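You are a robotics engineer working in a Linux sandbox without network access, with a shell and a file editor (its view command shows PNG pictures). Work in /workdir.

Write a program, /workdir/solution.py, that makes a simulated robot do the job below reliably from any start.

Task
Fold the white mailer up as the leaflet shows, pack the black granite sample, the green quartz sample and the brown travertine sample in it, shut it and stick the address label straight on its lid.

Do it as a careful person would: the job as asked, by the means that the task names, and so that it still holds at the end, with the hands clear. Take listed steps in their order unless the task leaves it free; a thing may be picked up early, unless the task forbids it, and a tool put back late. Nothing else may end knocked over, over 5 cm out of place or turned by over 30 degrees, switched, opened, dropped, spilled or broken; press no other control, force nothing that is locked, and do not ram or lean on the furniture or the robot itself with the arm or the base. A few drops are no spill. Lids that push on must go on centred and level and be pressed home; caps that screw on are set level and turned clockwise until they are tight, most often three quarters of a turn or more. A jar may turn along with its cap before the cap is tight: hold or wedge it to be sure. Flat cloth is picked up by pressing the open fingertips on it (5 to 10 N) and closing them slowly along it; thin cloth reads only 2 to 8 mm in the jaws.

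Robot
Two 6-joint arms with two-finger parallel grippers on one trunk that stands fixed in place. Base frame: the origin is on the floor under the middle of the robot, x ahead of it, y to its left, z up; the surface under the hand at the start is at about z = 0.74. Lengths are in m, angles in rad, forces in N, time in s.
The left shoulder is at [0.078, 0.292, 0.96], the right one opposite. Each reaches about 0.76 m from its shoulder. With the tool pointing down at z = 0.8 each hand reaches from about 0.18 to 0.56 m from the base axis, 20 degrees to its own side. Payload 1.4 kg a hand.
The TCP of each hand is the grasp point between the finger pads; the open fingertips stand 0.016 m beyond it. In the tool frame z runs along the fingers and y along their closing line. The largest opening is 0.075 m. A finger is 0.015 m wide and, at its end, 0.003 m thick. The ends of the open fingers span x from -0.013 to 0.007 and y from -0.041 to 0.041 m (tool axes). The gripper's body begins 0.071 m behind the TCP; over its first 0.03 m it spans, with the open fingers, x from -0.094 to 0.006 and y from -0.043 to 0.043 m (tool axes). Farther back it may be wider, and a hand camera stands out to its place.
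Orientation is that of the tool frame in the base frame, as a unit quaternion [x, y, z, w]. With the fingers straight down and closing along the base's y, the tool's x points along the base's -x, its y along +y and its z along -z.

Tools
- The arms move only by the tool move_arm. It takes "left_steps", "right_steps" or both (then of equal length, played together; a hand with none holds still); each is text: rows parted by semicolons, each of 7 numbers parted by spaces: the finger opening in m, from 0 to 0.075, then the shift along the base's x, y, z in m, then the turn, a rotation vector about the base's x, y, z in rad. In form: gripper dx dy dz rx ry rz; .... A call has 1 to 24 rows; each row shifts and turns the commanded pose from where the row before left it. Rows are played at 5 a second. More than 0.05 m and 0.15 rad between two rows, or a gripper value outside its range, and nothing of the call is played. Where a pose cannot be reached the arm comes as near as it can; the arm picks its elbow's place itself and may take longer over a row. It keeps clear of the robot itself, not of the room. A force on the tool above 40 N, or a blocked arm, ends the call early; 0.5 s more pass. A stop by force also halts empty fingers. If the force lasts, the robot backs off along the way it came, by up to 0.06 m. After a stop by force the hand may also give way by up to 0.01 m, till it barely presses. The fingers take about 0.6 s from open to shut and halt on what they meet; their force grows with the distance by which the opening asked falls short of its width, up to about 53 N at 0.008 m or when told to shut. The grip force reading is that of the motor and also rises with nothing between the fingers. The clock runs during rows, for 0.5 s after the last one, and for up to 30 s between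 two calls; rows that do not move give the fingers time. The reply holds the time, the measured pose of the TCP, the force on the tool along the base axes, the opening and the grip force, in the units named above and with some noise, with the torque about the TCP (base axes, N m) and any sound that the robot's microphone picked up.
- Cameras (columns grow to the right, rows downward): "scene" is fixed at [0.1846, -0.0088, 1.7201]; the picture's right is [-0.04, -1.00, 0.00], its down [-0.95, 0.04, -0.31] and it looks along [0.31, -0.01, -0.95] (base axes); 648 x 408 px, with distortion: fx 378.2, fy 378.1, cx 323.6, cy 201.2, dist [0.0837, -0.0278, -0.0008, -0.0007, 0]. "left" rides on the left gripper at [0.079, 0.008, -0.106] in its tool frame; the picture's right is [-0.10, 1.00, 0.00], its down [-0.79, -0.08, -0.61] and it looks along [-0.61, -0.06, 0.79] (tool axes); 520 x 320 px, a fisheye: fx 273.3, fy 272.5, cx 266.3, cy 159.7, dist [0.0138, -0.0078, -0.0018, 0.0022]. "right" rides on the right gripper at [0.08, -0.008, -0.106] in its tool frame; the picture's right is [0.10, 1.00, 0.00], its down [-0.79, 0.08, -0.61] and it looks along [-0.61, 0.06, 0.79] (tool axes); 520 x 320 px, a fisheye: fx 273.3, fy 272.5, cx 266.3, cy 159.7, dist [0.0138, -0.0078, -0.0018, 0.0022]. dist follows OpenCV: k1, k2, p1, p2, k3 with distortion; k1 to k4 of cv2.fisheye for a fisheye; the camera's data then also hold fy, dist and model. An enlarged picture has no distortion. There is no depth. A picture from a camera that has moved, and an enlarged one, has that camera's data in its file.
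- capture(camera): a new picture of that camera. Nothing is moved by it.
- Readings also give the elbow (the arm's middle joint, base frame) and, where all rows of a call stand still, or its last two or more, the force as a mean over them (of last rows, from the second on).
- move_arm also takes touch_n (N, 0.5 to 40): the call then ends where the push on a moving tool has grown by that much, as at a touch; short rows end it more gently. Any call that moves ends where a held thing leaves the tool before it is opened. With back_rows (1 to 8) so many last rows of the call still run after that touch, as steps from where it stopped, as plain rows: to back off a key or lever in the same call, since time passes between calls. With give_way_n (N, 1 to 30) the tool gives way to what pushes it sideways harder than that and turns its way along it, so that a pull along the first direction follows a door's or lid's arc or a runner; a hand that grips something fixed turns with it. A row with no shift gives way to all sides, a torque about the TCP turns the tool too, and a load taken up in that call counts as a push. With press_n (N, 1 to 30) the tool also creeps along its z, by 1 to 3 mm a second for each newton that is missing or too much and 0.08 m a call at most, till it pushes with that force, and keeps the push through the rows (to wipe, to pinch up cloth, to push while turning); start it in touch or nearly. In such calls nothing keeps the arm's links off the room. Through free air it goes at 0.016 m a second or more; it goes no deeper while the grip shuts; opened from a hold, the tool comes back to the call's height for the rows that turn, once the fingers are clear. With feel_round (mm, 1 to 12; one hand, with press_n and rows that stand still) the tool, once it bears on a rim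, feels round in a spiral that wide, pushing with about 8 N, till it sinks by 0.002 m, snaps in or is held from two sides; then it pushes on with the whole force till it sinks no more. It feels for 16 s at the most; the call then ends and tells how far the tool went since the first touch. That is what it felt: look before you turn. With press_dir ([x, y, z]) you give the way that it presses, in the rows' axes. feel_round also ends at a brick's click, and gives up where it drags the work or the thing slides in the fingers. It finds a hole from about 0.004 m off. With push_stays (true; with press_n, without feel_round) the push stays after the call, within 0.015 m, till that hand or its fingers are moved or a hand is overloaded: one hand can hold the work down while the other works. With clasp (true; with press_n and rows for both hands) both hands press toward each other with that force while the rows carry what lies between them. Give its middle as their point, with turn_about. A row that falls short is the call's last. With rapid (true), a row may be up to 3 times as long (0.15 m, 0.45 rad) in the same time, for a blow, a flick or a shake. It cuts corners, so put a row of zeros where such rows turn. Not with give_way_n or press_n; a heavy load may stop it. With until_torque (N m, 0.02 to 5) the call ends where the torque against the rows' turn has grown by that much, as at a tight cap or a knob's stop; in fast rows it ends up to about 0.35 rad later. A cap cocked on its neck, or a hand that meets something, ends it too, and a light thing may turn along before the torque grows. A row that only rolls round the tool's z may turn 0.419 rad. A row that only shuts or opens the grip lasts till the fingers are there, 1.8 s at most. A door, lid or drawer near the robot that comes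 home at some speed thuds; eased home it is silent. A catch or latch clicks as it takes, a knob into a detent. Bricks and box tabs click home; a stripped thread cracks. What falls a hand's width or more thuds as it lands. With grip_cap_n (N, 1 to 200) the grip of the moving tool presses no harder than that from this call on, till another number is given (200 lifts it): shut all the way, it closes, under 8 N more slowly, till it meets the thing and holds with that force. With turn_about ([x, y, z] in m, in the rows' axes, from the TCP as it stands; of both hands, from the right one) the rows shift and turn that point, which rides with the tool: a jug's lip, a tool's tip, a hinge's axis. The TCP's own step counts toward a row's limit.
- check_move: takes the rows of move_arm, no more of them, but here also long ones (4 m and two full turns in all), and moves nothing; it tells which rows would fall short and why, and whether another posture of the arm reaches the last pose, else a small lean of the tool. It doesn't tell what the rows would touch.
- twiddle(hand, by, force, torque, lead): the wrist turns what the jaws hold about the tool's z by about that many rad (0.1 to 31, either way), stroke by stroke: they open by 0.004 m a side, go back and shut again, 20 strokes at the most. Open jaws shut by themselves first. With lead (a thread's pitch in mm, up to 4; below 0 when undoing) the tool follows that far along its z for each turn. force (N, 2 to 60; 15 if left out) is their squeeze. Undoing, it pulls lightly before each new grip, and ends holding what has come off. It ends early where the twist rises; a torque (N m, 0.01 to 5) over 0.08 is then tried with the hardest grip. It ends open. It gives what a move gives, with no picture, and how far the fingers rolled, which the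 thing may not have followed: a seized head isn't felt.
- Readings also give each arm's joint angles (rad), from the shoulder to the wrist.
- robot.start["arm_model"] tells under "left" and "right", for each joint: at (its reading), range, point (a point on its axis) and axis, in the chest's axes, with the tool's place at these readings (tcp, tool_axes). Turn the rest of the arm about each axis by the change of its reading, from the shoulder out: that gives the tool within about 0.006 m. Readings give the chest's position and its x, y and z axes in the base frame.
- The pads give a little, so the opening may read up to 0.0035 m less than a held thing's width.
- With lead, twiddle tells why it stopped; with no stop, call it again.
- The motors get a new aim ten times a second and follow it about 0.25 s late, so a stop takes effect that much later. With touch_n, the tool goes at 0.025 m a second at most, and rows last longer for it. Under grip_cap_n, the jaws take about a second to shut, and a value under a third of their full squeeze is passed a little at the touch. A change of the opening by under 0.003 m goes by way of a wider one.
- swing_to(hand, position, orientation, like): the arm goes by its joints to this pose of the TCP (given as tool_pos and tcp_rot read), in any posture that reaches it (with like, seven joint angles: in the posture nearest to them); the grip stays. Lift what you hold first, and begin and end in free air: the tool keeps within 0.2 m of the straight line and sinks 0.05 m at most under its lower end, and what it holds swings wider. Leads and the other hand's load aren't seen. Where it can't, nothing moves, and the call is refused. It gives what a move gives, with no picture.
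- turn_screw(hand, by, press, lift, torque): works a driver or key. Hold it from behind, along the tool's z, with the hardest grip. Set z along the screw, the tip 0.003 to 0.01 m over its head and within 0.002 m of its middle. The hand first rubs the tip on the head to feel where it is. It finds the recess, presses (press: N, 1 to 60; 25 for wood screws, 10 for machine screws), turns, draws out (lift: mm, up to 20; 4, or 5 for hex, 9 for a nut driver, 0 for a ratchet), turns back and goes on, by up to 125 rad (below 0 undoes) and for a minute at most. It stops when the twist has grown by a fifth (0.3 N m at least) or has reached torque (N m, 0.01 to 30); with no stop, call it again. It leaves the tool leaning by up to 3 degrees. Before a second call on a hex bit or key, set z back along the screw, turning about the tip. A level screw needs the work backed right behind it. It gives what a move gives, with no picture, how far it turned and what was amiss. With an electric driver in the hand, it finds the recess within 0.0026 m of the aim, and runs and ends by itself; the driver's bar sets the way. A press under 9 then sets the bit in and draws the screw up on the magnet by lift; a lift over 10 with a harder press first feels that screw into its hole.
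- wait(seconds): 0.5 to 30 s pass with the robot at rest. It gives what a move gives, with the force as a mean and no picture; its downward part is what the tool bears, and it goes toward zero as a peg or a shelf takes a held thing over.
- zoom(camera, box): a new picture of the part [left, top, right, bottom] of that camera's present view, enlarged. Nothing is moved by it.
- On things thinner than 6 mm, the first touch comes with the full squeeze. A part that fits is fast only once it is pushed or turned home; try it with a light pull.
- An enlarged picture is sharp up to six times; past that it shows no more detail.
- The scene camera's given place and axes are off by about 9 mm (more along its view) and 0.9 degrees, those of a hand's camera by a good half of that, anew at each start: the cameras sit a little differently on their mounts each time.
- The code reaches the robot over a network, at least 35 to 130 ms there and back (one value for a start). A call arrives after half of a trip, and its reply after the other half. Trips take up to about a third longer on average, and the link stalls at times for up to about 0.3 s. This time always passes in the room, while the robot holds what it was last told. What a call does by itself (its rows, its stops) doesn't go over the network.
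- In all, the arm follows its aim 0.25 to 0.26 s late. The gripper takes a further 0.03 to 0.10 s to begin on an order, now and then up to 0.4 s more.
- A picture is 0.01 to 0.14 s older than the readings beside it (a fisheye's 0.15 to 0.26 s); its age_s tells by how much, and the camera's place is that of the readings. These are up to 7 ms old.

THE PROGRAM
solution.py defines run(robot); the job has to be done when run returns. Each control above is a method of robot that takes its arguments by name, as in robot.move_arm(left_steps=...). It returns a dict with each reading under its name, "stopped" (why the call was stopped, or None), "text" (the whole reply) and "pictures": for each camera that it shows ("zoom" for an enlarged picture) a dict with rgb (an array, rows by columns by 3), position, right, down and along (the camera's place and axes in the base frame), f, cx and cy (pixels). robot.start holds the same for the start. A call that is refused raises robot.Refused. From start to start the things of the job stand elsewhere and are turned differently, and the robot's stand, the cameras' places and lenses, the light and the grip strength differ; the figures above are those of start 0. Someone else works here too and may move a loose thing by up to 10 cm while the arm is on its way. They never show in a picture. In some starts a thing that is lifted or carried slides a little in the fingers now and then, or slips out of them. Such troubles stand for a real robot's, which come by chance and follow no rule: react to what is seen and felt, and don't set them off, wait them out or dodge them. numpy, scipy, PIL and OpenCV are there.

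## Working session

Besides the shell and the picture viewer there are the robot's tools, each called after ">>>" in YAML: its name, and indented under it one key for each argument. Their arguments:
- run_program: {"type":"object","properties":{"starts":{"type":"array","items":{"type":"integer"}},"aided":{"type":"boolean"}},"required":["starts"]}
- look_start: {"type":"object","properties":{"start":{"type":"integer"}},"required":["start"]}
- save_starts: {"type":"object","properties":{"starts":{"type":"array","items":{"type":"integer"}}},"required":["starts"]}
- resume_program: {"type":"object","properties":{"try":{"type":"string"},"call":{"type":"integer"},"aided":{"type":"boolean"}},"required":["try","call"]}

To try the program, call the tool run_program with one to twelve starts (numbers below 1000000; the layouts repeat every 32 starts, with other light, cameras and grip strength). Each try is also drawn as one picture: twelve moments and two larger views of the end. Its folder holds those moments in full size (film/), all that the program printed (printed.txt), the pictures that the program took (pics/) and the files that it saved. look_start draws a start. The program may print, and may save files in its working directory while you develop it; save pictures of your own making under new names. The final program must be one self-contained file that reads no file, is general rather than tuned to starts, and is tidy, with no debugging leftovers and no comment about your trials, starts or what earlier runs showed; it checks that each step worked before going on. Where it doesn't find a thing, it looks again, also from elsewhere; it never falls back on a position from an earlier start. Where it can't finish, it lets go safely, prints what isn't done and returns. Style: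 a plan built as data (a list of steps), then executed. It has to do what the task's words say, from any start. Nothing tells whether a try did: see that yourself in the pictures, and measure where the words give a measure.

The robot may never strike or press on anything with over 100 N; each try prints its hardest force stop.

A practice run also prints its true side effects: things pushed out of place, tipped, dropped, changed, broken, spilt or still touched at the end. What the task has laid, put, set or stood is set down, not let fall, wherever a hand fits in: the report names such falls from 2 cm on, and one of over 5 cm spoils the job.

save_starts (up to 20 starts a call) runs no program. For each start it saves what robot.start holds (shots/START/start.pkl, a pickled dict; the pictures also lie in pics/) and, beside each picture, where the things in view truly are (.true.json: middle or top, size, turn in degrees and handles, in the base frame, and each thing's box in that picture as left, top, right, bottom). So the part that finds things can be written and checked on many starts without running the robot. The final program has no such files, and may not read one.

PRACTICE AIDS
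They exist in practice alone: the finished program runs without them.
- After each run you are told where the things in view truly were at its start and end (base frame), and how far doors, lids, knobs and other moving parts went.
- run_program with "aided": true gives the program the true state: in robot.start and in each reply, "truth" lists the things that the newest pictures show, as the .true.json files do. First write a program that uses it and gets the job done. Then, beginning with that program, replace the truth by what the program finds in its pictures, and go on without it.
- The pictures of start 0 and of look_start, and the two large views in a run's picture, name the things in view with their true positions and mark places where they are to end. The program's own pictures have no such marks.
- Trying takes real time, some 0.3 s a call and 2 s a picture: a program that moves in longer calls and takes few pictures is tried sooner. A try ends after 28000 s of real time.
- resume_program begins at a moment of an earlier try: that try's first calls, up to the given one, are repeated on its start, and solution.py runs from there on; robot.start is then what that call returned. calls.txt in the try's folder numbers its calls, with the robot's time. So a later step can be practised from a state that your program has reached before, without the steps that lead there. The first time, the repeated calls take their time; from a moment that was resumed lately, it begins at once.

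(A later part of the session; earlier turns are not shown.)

```bash
cd /workdir && cat src/b_arms.py
```

```text
# ---------------------------------------------------------------- the arms

SHOULDER = {L: np.array([60.0, 300, 960]), R: np.array([60.0, -300, 960])}
UPPER_ARM, FOREARM, WRIST_LINK = 264.0, np.array([245.0, 60.0]), 74.0
WRIST = np.array([-44.0, 0, -182.3])
JOINT_MIDDLE, JOINT_SWAY = np.array([0, 15, 88.5, 0, 0, 0]), np.array([170, 103, 86.5, 88, 88, 118])
CHEST_X, CHEST_Z = 168.0, 875.0
CAMERA_RADIUS = 22

# Balls that cover a finger (y from its inner face), the rest of the hand and the arm's links.
FINGER_BALLS = np.array([(0, 1, -5, 6), (-2, 3, -16, 8), (-14, 3, -16, 7), (-4, 5, -30, 10), (-26, 5, -30, 10), (-8, 9, -46, 14),
                         (-42, 9, -46, 14), (-10, 13, -62, 16), (-44, 13, -62, 16), (-78, 13, -64, 16)], float)
HAND_BALLS = np.array([(x, y, -92, 24) for x in (-18, -44, -70) for y in (-22, 22)]
                      + [(20, 0, -135, 15), (52, 0, -135, 15), (86, 0, -131, CAMERA_RADIUS), (-44, 0, -130, 36), (-44, 0, -160, 36)], float)
LINK_RADII = np.array([35, 35, 34, 36] + [41] * 6 + [43] * 2, float)
RADII = np.r_[FINGER_BALLS[:, 3], FINGER_BALLS[:, 3], HAND_BALLS[:, 3], LINK_RADII]
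FINGERS = 2 * len(FINGER_BALLS)
HAND_PARTS = (np.r_[:10], np.r_[10:20], np.r_[7:10, 17:26])
GUARD = np.where(np.arange(len(RADII)) >= len(RADII) - len(LINK_RADII) - 2, 12.0, 0.0)


class Trouble(Exception):
    """A step did not work out."""


def joints_for(hand, T):
    """The arm's joint angles (rad) for hand poses, and how many degrees they keep from their ends."""
    wrist = T[..., :3, :3] @ WRIST + T[..., :3, 3] - SHOULDER[hand]
    swing = np.arctan2(wrist[..., 1], wrist[..., 0])
    out = np.stack([np.cos(swing), np.sin(swing), 0 * swing], -1)
    x, z = T[..., :3, 0], T[..., :3, 2]
    sideways = np.arcsin(np.clip(np.sum(z * np.cross(UP, out), -1), -1, 1))
    pitch = np.arctan2(-z[..., 2], np.sum(z * out, -1))
    top = np.sin(pitch)[..., None] * out + np.cos(pitch)[..., None] * UP
    roll = np.arctan2(np.sum(np.cross(x, top) * z, -1), -np.sum(x * top, -1))
    radius = np.sum(wrist * out, -1)
    far, high = radius - 20 - WRIST_LINK * np.cos(pitch), wrist[..., 2] + WRIST_LINK * np.sin(pitch)
    span, lower = np.hypot(far, high), np.linalg.norm(FOREARM)
    lift = np.arctan2(far, high) - np.arccos(np.clip((UPPER_ARM ** 2 + span ** 2 - lower ** 2) / (2 * UPPER_ARM * span), -1, 1))
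    slope = np.arctan2(UPPER_ARM * np.cos(lift) - high, far - UPPER_ARM * np.sin(lift)) + np.arctan2(FOREARM[1], FOREARM[0])
    q = np.stack([swing, lift, slope - lift + np.pi / 2, pitch - slope, sideways, roll], -1)
    spare = (JOINT_SWAY - np.abs(np.degrees(q) - JOINT_MIDDLE)).min(-1)
    return q, np.minimum(spare, np.minimum(UPPER_ARM + lower - 8 - span, radius - 110) / 2)


def arm_at(hand, q):
    """The hand's poses for joint angles, and the middles of the balls that cover the links."""
    q = np.moveaxis(q, -1, 0)[..., None]
    out = np.cos(q[0]) * EX + np.sin(q[0]) * EY

    def axes(slope):
        return np.cos(slope) * out - np.sin(slope) * UP, np.sin(slope) * out + np.cos(slope) * UP

    slope = q[1] + q[2] - np.pi / 2
    along, top = axes(slope + q[3])
    shoulder = SHOULDER[hand] + 20 * out
    elbow = shoulder + UPPER_ARM * axes(q[1])[1]
    knuckle = elbow + FOREARM[0] * axes(slope)[0] + FOREARM[1] * axes(slope)[1]
    wrist = knuckle + WRIST_LINK * along
    z = np.cos(q[4]) * along + np.sin(q[4]) * np.cross(UP, out)
    x = np.sin(q[5]) * np.cross(top, z) - np.cos(q[5]) * top
    T = np.zeros(x.shape[:-1] + (4, 4))
    T[..., :3, :] = np.stack([x, np.cross(z, x), z, wrist - WRIST[0] * x - WRIST[2] * z], -1)
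    T[..., 3, 3] = 1
    links = [wrist, wrist + 40 * top, (wrist + knuckle) / 2, knuckle] + [elbow + (knuckle - elbow) * t for t in np.arange(6) / 6]
    return T, np.stack(links + [shoulder + (elbow - shoulder) * t for t in (0.4, 0.7)], -2)


def within_reach(hand, T):
    """A pose with the same place of the fingertips, leaning otherwise where a joint would be near its end."""
    for _ in range(12):
        q = np.clip(np.degrees(joints_for(hand, T)[0]) - JOINT_MIDDLE, 5 - JOINT_SWAY, JOINT_SWAY - 5) + JOINT_MIDDLE
        near = arm_at(hand, np.radians(q))[0]
        T = shift((T - near)[:3, 3]) @ near
    return T


def joints_moved(hand, T, offsets):
    q = joints_for(hand, T)[0]
    return arm_at(hand, q + np.radians(offsets))[0] @ inverse(arm_at(hand, q)[0]) @ T


def truly(hand, T, errors):
    """Where a hand is that reads as T, given the errors of the arm's joints and of its foot."""
    return nudge(errors[6:], SHOULDER[hand]) @ joints_moved(hand, T, errors[:6])


def as_read(hand, T, errors):
    return joints_moved(hand, inverse(nudge(errors[6:], SHOULDER[hand])) @ T, -errors[:6])


def balls_at(hand, q, gap):
    T, links = arm_at(hand, q)
    finger = FINGER_BALLS[:, :3] + (0, gap / 2, 0)
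    local = np.vstack([finger, finger * (1, -1, 1), HAND_BALLS[:, :3]])
    return np.concatenate([local @ np.swapaxes(T[..., :3, :3], -1, -2) + T[..., None, :3, 3], links], -2)


def before_chest(points, radii):
    """How far the middles of balls keep from the chest, which the larger ones may overlap a little."""
    return np.maximum(points[..., 0] - CHEST_X, points[..., 2] - CHEST_Z) + np.where(radii == CAMERA_RADIUS, -3, radii / 3)


class Room:
    """What an arm has to keep clear of: the table, the chest, points on things and the other arm."""

    def __init__(self, points, other=None, bulk=0, floor=TABLE):
        self.tree = cKDTree(points)
        self.other, self.floor = other, floor
        self.radii = RADII + bulk * np.isin(np.arange(len(RADII)), (0, len(FINGER_BALLS)))

    def clearance(self, balls):
        """The free space round each ball."""
        fixed = np.minimum(balls[..., 2] - self.floor, before_chest(balls, RADII))
        free = np.minimum(fixed, self.tree.query(balls, distance_upper_bound=90)[0])
        if self.other is not None:
            squares = (balls ** 2).sum(-1)[..., None] + (self.other ** 2).sum(-1) - 2 * balls @ self.other.T
            free = np.minimum(free, (np.sqrt(np.abs(squares)) - RADII - GUARD).min(-1) - GUARD)
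        return free - self.radii

    def route(self, hand, start, goal, gap):
        """Joint angles to go through, bent away from all that is near the straight way."""
        def ways(bends, count):
            t = np.linspace(0, 1, count)[:, None]
            shapes = np.stack([np.interp(t[:, 0], np.linspace(0, 1, 5), row) for row in np.eye(5)[1:4]], 1)
            q = start + t * (goal - start) + shapes @ bends
            limit = np.maximum(np.radians(JOINT_SWAY - 4), np.abs(start + t * (goal - start) - np.radians(JOINT_MIDDLE)))
            return np.radians(JOINT_MIDDLE) + np.clip(q - np.radians(JOINT_MIDDLE), -limit, limit)

        def judge(bends, count):
            balls = balls_at(hand, ways(bends, count), gap)
            free = self.clearance(balls).min(-1)
            steps = np.linalg.norm(np.diff(balls[..., :-len(LINK_RADII), :], axis=-3), axis=-1).max(-1)
            danger = np.exp(np.minimum((24 - np.minimum(free[..., 1:], free[..., :-1] + steps) + steps / 4) / 5, 12))
            return (steps * (1 + danger)).sum(-1), free, steps.sum(-1)

        rng = np.random.default_rng(0)
        best = np.zeros((3, 6))
        count = int(np.clip(judge(best, 12)[2] / 12, 8, 48))
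        cost, free, _ = judge(best, count)
        wanted = min(22, free[0] - 3, free[-1] - 3)
        straight = free.min() >= wanted and (np.mean(free > 20) > 0.6 or count < 12)
        for _ in range(0 if straight else 4):
            for spread in (0.1, 0.3, 0.15, 0.5, 0.2, 0.1, 0.35, 0.15, 0.08, 0.1, 0.05, 0.05):
                noise = (rng.normal(size=(40, 1, 6)) * [[0.7], [1], [0.7]] + rng.normal(size=(40, 3, 6)) / 2) * [0.5, 0.7, 0.7, 1, 1, 1]
                tries = best * rng.uniform(0.6, 1.05, (40, 1, 1)) + spread * noise
                costs, frees, _ = judge(tries, count)
                if costs.min() < cost:
                    best, cost, free = tries[costs.argmin()], costs.min(), frees[costs.argmin()]
            if free.min() > min(wanted, 6):
                break
        if free.min() < min(wanted, 4) - 3:
            raise Trouble("the %s hand has no free way" % hand)
        return ways(best, 13 if best.any() else 2 + int(np.abs(goal - start).max() / 0.25))[1:]


class Arms:
    """Moves the hands through poses and keeps track of what they were last told."""

    def __init__(self, robot):
        self.robot = robot
        self.reply = robot.start
        self.heard = ""
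        self.carrying = None
        self.errors = {hand: np.zeros(12) for hand in SIDE}
        self.aim = {hand: self.pose(hand) for hand in SIDE}
        self.gap = {hand: min(WIDE, self.opening(hand)) for hand in SIDE}

    def pose(self, hand):
        T = shift(1000 * np.array(self.reply[hand + "_tool_pos"]))
        T[:3, :3] = Rotation.from_quat(self.reply[hand + "_tcp_rot"]).as_matrix()
        return truly(hand, T @ shift(0, 0, TIP), self.errors[hand])

    def correct(self, hand, errors):
        self.aim[hand] = truly(hand, as_read(hand, self.aim[hand], self.errors[hand]), errors)
        self.errors[hand] = errors.copy()

    def opening(self, hand):
        return 1000 * self.reply[hand + "_opening"]

    def force(self, hand):
        return np.array(self.reply[hand + "_wrist_force"])

    def spare(self, hand, poses):
        """How far the joints keep from their ends in these poses."""
        first = joints_for(hand, poses)[1]
        return np.where(first < -8, first, joints_for(hand, as_read(hand, poses, self.errors[hand]))[1])

    def balls(self, hand):
        return balls_at(hand, joints_for(hand, self.pose(hand))[0], self.gap[hand])

    def _rows(self, paths, gaps, step):
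        """The rows of move_arm for these poses, and for each row the number of the pose it leads to."""
        rows, leads_to = {hand: [] for hand in paths}, []
        for i in range(len(next(iter(paths.values())))):
            legs = {}
            for hand, poses in paths.items():
                a, b = (as_read(hand, T, self.errors[hand]) @ shift(0, 0, -TIP) for T in (poses[i - 1] if i else self.aim[hand], poses[i]))
                legs[hand] = np.r_[(b - a)[:3, 3] / 1000, np.radians(rotvec(b @ inverse(a)))]
            size = max(max(np.linalg.norm(leg[:3]) * 1000, np.linalg.norm(leg[3:]) * 220) for leg in legs.values())
            count = max(1, int(np.ceil(size / step)))
            leads_to += [i] * count
            for hand, leg in legs.items():
                rows[hand] += [" ".join("%.6f" % x for x in (gaps[hand][i] / 1000, *leg / count))] * count
        return rows, leads_to

    def move(self, paths, gaps=None, step=30, **options):
        """Runs the hands through their lists of poses; True where a touch ended it."""
        gaps = {hand: np.broadcast_to((gaps or {}).get(hand, self.gap[hand]), len(poses)) for hand, poses in paths.items()}
        rows, leads_to = self._rows(paths, gaps, step)
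        self.gap.update({hand: gaps[hand][-1] for hand in paths})
        fell_short = False
        for first in range(0, len(leads_to), 24):
            self.reply = self.robot.move_arm(**{hand + "_steps": ";".join(rows[hand][first:first + 24]) for hand in rows}, **options)
            self.heard += self.reply["text"]
            why = self.reply["stopped"]
            misses = re.findall(r"short by ([\d.]+) m and ([\d.]+) rad", self.reply["text"])
            fell_short = fell_short or bool(misses)
            out_of_reach = any(float(far) > 0.02 or float(angle) > 0.2 for far, angle in misses)
            if why or out_of_reach:
                self.unload(*paths)
                if why and "left the tool" in why and not self.carrying:
                    row = re.search(r"row (\d+)", why)
                    rest = leads_to[min(first + (int(row.group(1)) if row else 1), len(leads_to)) - 1]
                    return self.move({hand: paths[hand][rest:] for hand in paths}, {hand: gaps[hand][rest:] for hand in paths}, step, **options)
                if out_of_reach or "touch_n" not in options:
                    raise Trouble(why or "a pose is out of reach")
                return True
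        self.aim.update({hand: self.pose(hand) if fell_short else poses[-1] for hand, poses in paths.items()})
        return False

    def follow(self, paths, gaps=None, slack=15, step=10, **options):
        """Like move, but makes up for what the soft joints fall short, by `slack` at most; tells what is missing in the end."""
        lead = {hand: np.zeros((2, 3)) for hand in paths}
        paths = {hand: [within_reach(hand, T) for T in poses] for hand, poses in paths.items()}
        for i in range(len(next(iter(paths.values())))):
            for _ in range(3):
                self.move({hand: [poses[i]] for hand, poses in paths.items()}, gaps and {hand: gaps[hand][i] for hand in gaps}, step, **options)
                most = 0
                for hand, poses in paths.items():
                    now = self.pose(hand)
                    wish = lead[hand] + [(poses[i] - now)[:3, 3], 3 * rotvec(poses[i] @ inverse(now))]
                    more = wish * np.minimum(1, slack / (np.linalg.norm(wish, axis=1, keepdims=True) + 1e-9)) - lead[hand]
                    lead[hand] += more
                    self.aim[hand] = shift(-more[0]) @ turn(more[1] + 1e-9, -np.linalg.norm(more[1]) / 3, poses[i][:3, 3]) @ self.aim[hand]
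                    most = max(most, np.linalg.norm(more[0]))
                if most < 2.5:
                    break
        return max(np.linalg.norm((poses[-1] - self.pose(hand))[:3, 3]) for hand, poses in paths.items())

    def go(self, hand, *poses, gap=None, **options):
        return self.move({hand: poses}, None if gap is None else {hand: gap}, **options)

    def back_off(self, hand, distance, **options):
        self.go(hand, self.aim[hand] @ shift(0, 0, -distance), **options)

    def lift(self, hand, height, **options):
        return self.go(hand, shift(0, 0, height) @ self.aim[hand], **options)

    def travel(self, hand, T, things, gap=None, bulk=0):
        """Goes through free air, round the things and the other arm."""
        gap = self.gap[hand] if gap is None else gap
        T = within_reach(hand, T)
        if self.spare(hand, T) < -4:
            raise Trouble("the %s hand cannot take a pose" % hand)
        self.unload(hand)
        start, goal = joints_for(hand, np.array([self.aim[hand], T]))[0]
        way = Room(things, self.balls(OTHER[hand]), bulk).route(hand, start, goal, max(gap, self.gap[hand]))
        self.go(hand, *arm_at(hand, way)[0], gap=gap)

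    def jaws(self, hand, gap, **options):
        self.go(hand, *[self.aim[hand]] * 3, gap=gap, **options)

    def settle(self, goals):
        """Makes up for what the soft joints fall short of the goals."""
        self.unload(*goals)
        self.move({hand: [T] for hand, T in goals.items()})

    def unload(self, *hands):
        """Takes the places of hands that bear nothing as what they were told."""
        self.aim.update({hand: self.pose(hand) for hand in hands})

    def touch(self, hand, depth, force=7):
        """Lowers a hand till it meets something."""
        return self.lift(hand, -depth, touch_n=force)

    def land(self, hand, level):
        """Lowers a hand onto something hard at about that level; the joints' friction may feel like a touch on the way."""
        for _ in range(5):
            before = self.pose(hand)[2, 3]
            if not self.touch(hand, before - level + 14, 6):
                return False
            if self.pose(hand)[2, 3] < level + 3.5 or self.pose(hand)[2, 3] > before - 1.5:
                break
        return True

    def press(self, hand, force, drag=np.zeros(3)):
        """Lets a hand that touches something bear down on it from now on."""
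        self.go(hand, *[shift(drag * min(row / 4, 1)) @ self.aim[hand] for row in range(8)], press_n=force, press_dir=[0, 0, -1], push_stays=True)
        self.unload(hand)

    def grip(self, hand, least, most, what):
        """Shuts the jaws and makes sure that they hold something of about that thickness."""
        self.jaws(hand, 0, grip_cap_n=200)
        if not least < self.opening(hand) < most:
            raise Trouble("the %s hand has missed %s" % (hand, what))

    def wait(self, seconds):
        self.reply = self.robot.wait(seconds=seconds)
        self.heard += self.reply["text"]
```

```bash
cd /workdir && cat src/f_job.py src/h_stones.py src/y_plan.py
```

```text
# ---------------------------------------------------------------- what all steps use

REST = {hand: frame((280, -440 * side, 920), -UP, EY) for hand, side in SIDE.items()}
NOTHING = np.array([[2000.0, 0, 0]])


def require(condition, what):
    if not condition:
        raise Trouble(what)


class Job:
    """The arms, the eyes, what is known of the table and the places chosen for the work."""

    def __init__(self, robot):
        self.arms = Arms(robot)
        self.eyes = Eyes(robot, self.arms)
        self.troubles = (Trouble, robot.Refused, ValueError, LookupError, cv2.error)
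        self.table = None
        self.places = {}
        self.carrier = self.tucker = R
        self.holder = (None, None)
        self.slide, self.stuck, self.moves = [], [], []
        self.locked, self.packed = [], []
        self.put_down, self.bending, self.pinch = None, {}, None

    @property
    def box(self):
        return self.eyes.box

    def on(self, hand, poses):
        return placed(self.box, hand, poses)

    def seen_by(self, hand):
        return facing(self.box, hand)

    def things(self, without=()):
        return np.vstack([self.box.points(without), self.table.points(without)]) if self.table else NOTHING

    def travel(self, hand, T, gap=None, without=(), bulk=0):
        self.arms.travel(hand, T, self.things(without), gap, bulk)

    def rest(self, *hands):
        for hand in hands:
            if hand == self.holder[0]:
                self.release()
            if np.abs(between(self.arms.pose(hand), REST[hand])).max() > 25:
                self.travel(hand, REST[hand])

    def look(self, *hands, **doubts):
        """Finds the mailer again; a hand that holds it off its middle tilts it a little."""
        doubts = {"tilt": 2 if self.holder[1] == "side" else 0.3, "least": 0.32 if self.holder[0] else 0.38, **doubts}
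        require(self.eyes.look(*hands, **doubts), "the mailer is not in sight")

    def approach(self, hand, T, gap, without=(), bulk=0, **doubts):
        """Takes a hand to a pose that is given for the mailer, and makes sure from there that the mailer has stayed."""
        for _ in range(4):
            goal = self.on(hand, T)
            self.travel(hand, goal, gap, without, bulk)
            self.look(hand, **doubts)
            if np.abs(between(goal, self.on(hand, T))).max() < 15:
                return self.arms.settle({hand: within_reach(hand, self.on(hand, T))})
        raise Trouble("the mailer does not stay in place")

    def check_bend(self, *hands, **doubts):
        """Looks how far the creases that were being bent have stayed bent."""
        self.eyes.expect(self.bending, or_as_before=True)
        self.bending = {}
        self.look(*hands, **doubts)

    def release(self):
        """Takes off the hand that holds the mailer down."""
        (hand, hold), self.holder = self.holder, (None, None)
        if hold == "base":
            self.arms.lift(hand, 100)
        elif hold:
            self.arms.jaws(hand, 34)
            self.arms.go(hand, behind(30, self.arms.aim[hand]), up(70, behind(45, self.arms.aim[hand])))


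def withdraw(job, hand):
    """Lets a hand go of whatever it is on, by the freest way."""
    arms = job.arms
    arms.unload(hand)
    room = Room(job.things(), arms.balls(OTHER[hand]))
    if room.clearance(arms.balls(hand)).min() > 12:
        return
    if arms.gap[hand] < 30 and arms.opening(hand) > 1:
        arms.jaws(hand, np.clip(arms.opening(hand) + 14, 36 * (arms.opening(hand) > 5), WIDE))
    ways = np.array([[up(share * high, behind(share * back, arms.aim[hand])) for share in (0.25, 0.5, 1)]
                     for back, high in ((70, 5), (50, 35), (25, 60), (0, 75))])
    free = np.sort(room.clearance(balls_at(hand, joints_for(hand, ways)[0], arms.gap[hand])), -1)[..., :4].mean((1, 2))
    arms.go(hand, ways[np.argmax(free + np.minimum(arms.spare(hand, ways).min(1), 0)), -1], step=15)


def recover(job):
    """Sets down what is carried, takes both hands off and looks at the mailer anew."""
    put_down, job.put_down = job.put_down, None
    steps = [put_down] if put_down and job.arms.carrying and job.arms.opening(job.arms.carrying) > 1 else []
    job.arms.carrying = None
    order = [OTHER[job.holder[0]], job.holder[0]] if job.holder[0] else [L, R]
    job.holder = (None, None)
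    steps += [lambda hand=hand: withdraw(job, hand) for hand in order] + [lambda hand=hand: job.rest(hand) for hand in order + order]
    job.eyes.expect(job.bending, or_as_before=True)
    job.bending = {}
    for step in steps + [lambda: job.look(slide=15, creep=5)]:
        try:
            step()
        except job.troubles:
            pass


def viewpoints(job, hand):
    """Varied poses of a hand from which its camera sees much of the mailer."""
    rng, points, room = np.random.default_rng(1), job.box.points()[::8], Room(job.things())
    middle = Mailer(lying(*np.clip(points.mean(0)[:2] - (50, 0), (340, -70), (430, 70)), -90))
    poses = placed(middle, hand, [tool(row[:3], *row[3:]) for row in rng.uniform((-60, -100, 90, -10, -65, -80), (160, 120, 190, 65, 15, 110), (600, 6))])
    q, spare = joints_for(hand, poses)
    sights = np.array([apply(inverse(T @ job.eyes.mount[hand]), points) for T in poses])
    share = np.mean((np.abs(sights[..., 0]) < sights[..., 2]) & (np.abs(sights[..., 1] / sights[..., 2] + 0.15) < 0.45), 1)
    good = np.flatnonzero((spare > 7) & (share > 0.35) & (room.clearance(balls_at(hand, q, WIDE)).min(1) > 35))
    require(len(good) > 7, "the %s camera has no view of the mailer" % hand)
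    chosen = [good[np.argmax(share[good])]]
    while len(chosen) < 7:
        chosen.append(good[np.linalg.norm(q[good, None] - q[chosen], axis=2).min(1).argmax()])
    for i in range(1, len(chosen)):
        chosen[i:] = sorted(chosen[i:], key=lambda k: np.linalg.norm(q[k] - q[chosen[i - 1]]))
    return poses[chosen]


def find_stones(job):
    """Looks all over the table for the samples, if need be with the hands farther aside."""
    wanted = [name for name in STONES if name not in job.packed]
    if not job.table.find_stones(wanted):
        for hand, side in SIDE.items():
            job.travel(hand, shift(-60, -85 * side, 30) @ REST[hand], 0)
        require(job.table.find_stones(wanted), "a sample is not in sight")


def survey(job):
    """Finds the mailer and the other things."""
    job.rest(L, R)
    if job.table is None:
        job.eyes.search()
    job.look(creep=0)
    job.table = Table(job.eyes)
    require(job.table.label is not None, "the label is not in sight")
    find_stones(job)


def align(job, hand):
    """Learns by its camera where a hand truly is."""
    pictures = []
    for T in viewpoints(job, hand):
        job.travel(hand, T, WIDE)
        if job.eyes.look(hand, slide=4, creep=0):
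            pictures += job.eyes.pictures
    job.rest(hand)
    require(len(pictures) > 4, "the %s camera does not show the mailer" % hand)
    job.eyes.learn_fingertips(hand, pictures)


# ---------------------------------------------------------------- moving the samples

PACKING = [(hand, 30, 3) for hand in SIDE]
OVER_BOX, IN_BOX = shift(0, -8, 115), shift(0, 2, CARD / 2)
ANY_WAY = [(hand, *lean) for hand in SIDE for lean in ((30, 3), (15, 2), (0, 0), (-15, 0), (40, 5), (46, 10), (50, 14))]


def raised(points):
    return points[points[:, 2] > TABLE + 2 * CARD]


def over(poses):
    return up(50, behind(25, poses))


def grip_ease(job, box, hand, name, poses, gap):
    """How well a hand can come down to these poses at a sample, beside a mailer."""
    poses, room = np.array([poses, over(poses)]), Room(raised(np.vstack([box.points(), job.table.points([name])])), floor=0)
    return np.minimum(job.arms.spare(hand, poses), 4 + room.clearance(balls_at(hand, joints_for(hand, poses)[0], gap)).min(-1)).min(0)


def stone_hold(job, name, ways, box=None):
    """The best of some ways (hand, lean, shortfall) to grip a sample: its ease, the hand, the turn from the sample, the grip and the width."""
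    options = []
    for hand in sorted({way[0] for way in ways}):
        grips = [(yaw + skew, stone_grip(lean, short), STONE[yaw // 90 % 2], (abs(lean - 30) + abs(skew) / 2) / 10) for yaw in (0, 90, 180, 270)
                 for one, lean, short in ways if one == hand for skew in ((0, -9, 9, -18, 18) if lean > 45 else (0,))]
        poses = np.array([job.table.stones[name] @ turn(UP, yaw) @ grip for yaw, grip, _, _ in grips])
        options += [(min(ease, 9) + ease / 50 - (width - STONE[0]) / 5 - cost, ease, hand, yaw, grip, width)
                    for ease, (yaw, grip, width, cost) in zip(grip_ease(job, box or job.box, hand, name, poses, 72), grips)]
    return max(options, key=lambda option: option[0])[1:]


def find_stone(job, name):
    """Makes sure where a sample lies, if need be by looking all over the table."""
    if not job.table.see_stone(name, "scene"):
        job.rest(L, R)
        job.look()
        find_stones(job)


def pick_stone(job, name, ways):
    """Lifts a sample; returns the hand, the turn from the sample, the grip and the width."""
    arms, stones = job.arms, job.table.stones
    for _ in range(4):
        ease, hand, yaw, grip, width = stone_hold(job, name, ways)
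        require(ease > -5, "the %s cannot be gripped" % name)
        before = stones[name]
        job.rest(OTHER[hand])
        job.travel(hand, over(before @ turn(UP, yaw) @ grip), min(WIDE, width + 25))
        if not job.table.see_stone(name, hand):
            job.rest(hand)
            find_stone(job, name)
        elif apart(stones[name], before) < 45:
            break
    else:
        raise Trouble("the %s does not stay in place" % name)
    T = stones[name] @ turn(UP, yaw) @ grip
    for aside in (0, 5, -5):
        arms.go(hand, up(28, T @ shift(0, aside, 0)))
        arms.settle({hand: up(24, T @ shift(0, aside, 0))})
        arms.land(hand, T[2, 3])
        if (arms.pose(hand) - T)[2, 3] < STONE[2] - 5:
            break
    else:
        raise Trouble("a finger comes down on the %s" % name)
    arms.lift(hand, 2)
    arms.grip(hand, width - 5, width + 4, "the " + name)
    arms.carrying, job.put_down = hand, lambda: (job.travel(hand, over(T), without=[name]), set_stone(job, hand, T, width))
    arms.go(hand, up(25, arms.aim[hand]), within_reach(hand, over(arms.aim[hand])))
    return hand, yaw, grip, width


def set_stone(job, hand, T, width):
    """Lowers the sample from above a pose till it bears on something, and lets go."""
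    arms = job.arms
    above = arms.aim[hand]
    if arms.go(hand, up(18, T), touch_n=12):
        arms.go(hand, above)
        raise Trouble("the sample has met something on its way down")
    arms.settle({hand: up(16, T)})
    require(arms.land(hand, T[2, 3]) or arms.touch(hand, 18, 6), "the sample does not come to rest")
    arms.carrying = None
    arms.jaws(hand, min(WIDE, width + 11))
    arms.go(hand, up(24, arms.aim[hand]), above)


def daring(way):
    return max(way[2] / 5, (way[1] - 30) / 2.5)


def parking(job, name, needed=(NOTHING, np.zeros(1)), ways=ANY_WAY):
    """Where a sample would be clear of the balls that the work needs, and easy to take again.

    Returns how good that is, the way to grip it, the spot for that grip and the sample's pose there.
    """
    spots = np.mgrid[215:680:12, -460:480:12].reshape(2, -1).T
    spots = spots[job.table.room(spots) > 30]
    spots = spots[cKDTree(job.things(without=[name])[:, :2]).query(spots)[0] > 50]
    free = np.concatenate([over_stones(*needed, part) for part in np.array_split(spots, 40)])
    merit = np.minimum(np.min([free - 2, free / 2 + 2, job.table.room(spots) / 2 - 13], 0), 11)
    far = np.linalg.norm(spots - job.table.stones[name][:2, 3], axis=1)
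    options = [(-99, None, None, job.table.stones[name])]
    for way in ways:
        ease, hand, yaw, grip, width = stone_hold(job, name, [way])
        if ease > -5:
            poses = np.array([lying(*spot, np.degrees(np.arctan2(*(spot - SHOULDER[hand][:2])[::-1])) - 90, TABLE) for spot in spots])
            now = np.minimum(ease, grip_ease(job, job.box, hand, name, poses @ grip, 72))
            later = grip_ease(job, BOXED.at(job.places["sides"]), hand, name, poses @ stone_grip(), 72)
            scores = np.min([now, later, merit], 0) + 5 * np.minimum(now, 0) - far / 200 - daring(way) - (width - STONE[0]) / 5
            options.append((scores.max(), way, poses[scores.argmax()], poses[scores.argmax()] @ turn(UP, -yaw)))
    return max(options, key=lambda option: option[0])


def park_stone(job, name, way, spot, _):
    hand, yaw, grip, width = pick_stone(job, name, [way])
    job.travel(hand, over(spot @ grip), without=[name], bulk=25)
    set_stone(job, hand, spot @ grip, width)
    job.table.stones[name] = spot @ turn(UP, -yaw)


def clearing(job, needed):
    """The moves for samples that lie in the way of the folding, or that the folded mailer would stand before.

    A sample that is hard to grip may go by way of a handier spot.  Also tells how far each is still in the way.
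    """
    moves, stones, now = [], job.table.stones, dict(job.table.stones)
    for name in 2 * sorted(STONES, key=lambda name: -stone_hold(job, name, PACKING)[0]):
        free = over_stones(*needed, now[name][None, :2, 3])[0]
        if stones[name] is now[name] and (free < 4 or stone_hold(job, name, ANY_WAY, BOXED.at(job.places["sides"]))[0] < 3):
            steps = [parking(job, name, needed)]
            if free < 4 and steps[0][0] < 4:
                first = parking(job, name)
                stones[name] = first[-1]
                steps = max(steps, [first, parking(job, name, needed)], key=lambda way: min(step[0] for step in way) - 3 * len(way))
            good = all(way and score + daring(way) > min(0, free / 2) + 1 for score, way, _, _ in steps)
            moves += [(name, *step[1:]) for step in steps if good]
            stones[name] = steps[-1][-1] if good else now[name]
    job.table.stones = now
    return moves, {name: max(0, 2 - over_stones(*needed, pose[None, :2, 3])[0]) for name, pose in stones.items()}


def choose_places(job):
    """Settles the places for the work, round those samples that cannot be laid elsewhere."""
    job.stuck, options = [], []
    for _ in range(3):
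        ease, job.carrier, job.slide, job.places, needed = best_places(job)
        job.moves, in_way = clearing(job, needed)
        options.append((min(ease, 4) - sum(in_way.values()), job.carrier, job.slide, job.places, job.moves))
        worst = max(in_way, key=in_way.get)
        if not in_way[worst] or worst in job.stuck:
            break
        job.stuck.append(worst)
    _, job.carrier, job.slide, job.places, job.moves = max(options, key=lambda option: option[0])


def clear_stones(job):
    for move in job.moves:
        park_stone(job, *move)


def reaching(job, ways, place):
    """Those ways to grip a sample whose hand can lay it in a box at that place."""
    spare = {hand: job.arms.spare(hand, place @ sided(hand, np.array([OVER_BOX, IN_BOX]) @ stone_grip())).min() for hand in SIDE}
    return [way for way in ways if spare[way[0]] >= min(3, max(spare.values()))]


def make_way(job, name):
    """Moves the box if it stands before a sample, or too far from the hand that can take the sample."""
    def ease(place):
        return min(stone_hold(job, name, reaching(job, ANY_WAY, place), BOXED.at(place))[0], 8) - apart(place, job.box.pose) / 100

    def room(poses):
        return tree.query(moved(np.array(poses), BOXED.points()))[0].min()

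    tree, here = cKDTree(job.table.points()), job.box.pose
    places = [place for place in grid((360, 390, 425), np.arange(-120, 121, 30), [-90])
              if room([place]) > 25 and room([blend(here, place, share) for share in (0.2, 0.4, 0.6, 0.8)]) > min(15, room([here]) - 3)]
    best = max([here] + places, key=ease)
    if ease(best) > ease(here) + 1:
        move_box(job, best)


def pack_stone(job, name):
    """Lays a sample in the middle of the mailer, on those that are in it already."""
    job.release()
    find_stone(job, name)
    if stone_hold(job, name, reaching(job, ANY_WAY, job.box.pose))[0] < 0:
        make_way(job, name)
    job.places["sides"], packing = job.box.pose, reaching(job, PACKING, job.box.pose)
    ease = stone_hold(job, name, packing)[0]
    if ease < 3:
        score, *move = parking(job, name, ways=reaching(job, ANY_WAY, job.box.pose))
        if score > np.clip(8 * ease, -90, 0):
            park_stone(job, name, *move)
    hand, _, grip, width = pick_stone(job, name, packing)
    job.approach(hand, OVER_BOX @ grip, 0, without=[name], bulk=22)
    set_stone(job, hand, job.on(hand, up(STONE[2] * len(job.packed), IN_BOX) @ grip), width)
    job.packed.append(name)
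    del job.table.stones[name]


# ---------------------------------------------------------------- the plan

# Each step: what it does, how often it is tried, and its actions with their arguments.
PLAN = [
    ("find the things on the table", 3, [(survey,)]),
    ("align the left hand", 2, [(align, L)]),
    ("align the right hand", 2, [(align, R)]),
    ("fold the front and the back wall up", 6, [(survey,), (choose_places,), (clear_stones,), (slide_blank,), (fold_ends,)]),
    ("fold the ears in", 4, [(fold_ear, hand, end) for hand in (L, R) for end in ("front", "back")]),
    ("fold the right side over its ears", 4, [(raise_side, R), (lock_side, R)]),
    ("fold the left side over its ears", 4, [(spread_ears, L), (raise_side, L), (lock_side, L)]),
    *[("pack the " + name, 4, [(pack_stone, name)]) for name in STONES],
    ("shut the lid", 4, [(place_box,), (crease_flap,), (start_wings,), (steady_lid,), (fold_flap,), (tuck_flap,), (press_lid,)]),
    ("stick the label on", 4, [(take_label,), (lay_label,), (smooth_label,)]),
]


def attempt(job, what, tries, actions):
    """Runs a step, and after any trouble lets go, looks again and starts it over."""
    for _ in range(tries):
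        try:
            for action, *arguments in actions:
                action(job, *arguments)
            return True
        except job.troubles as trouble:
            print("Trouble with the step '%s': %s" % (what, trouble))
            recover(job)
    return False


def run(robot):
    job = Job(robot)
    for number, step in enumerate(PLAN):
        if not attempt(job, *step):
            print("Not done: " + "; ".join(what for what, _, _ in PLAN[number:]))
            return
    print("The mailer is folded, packed, shut and labelled.")
```

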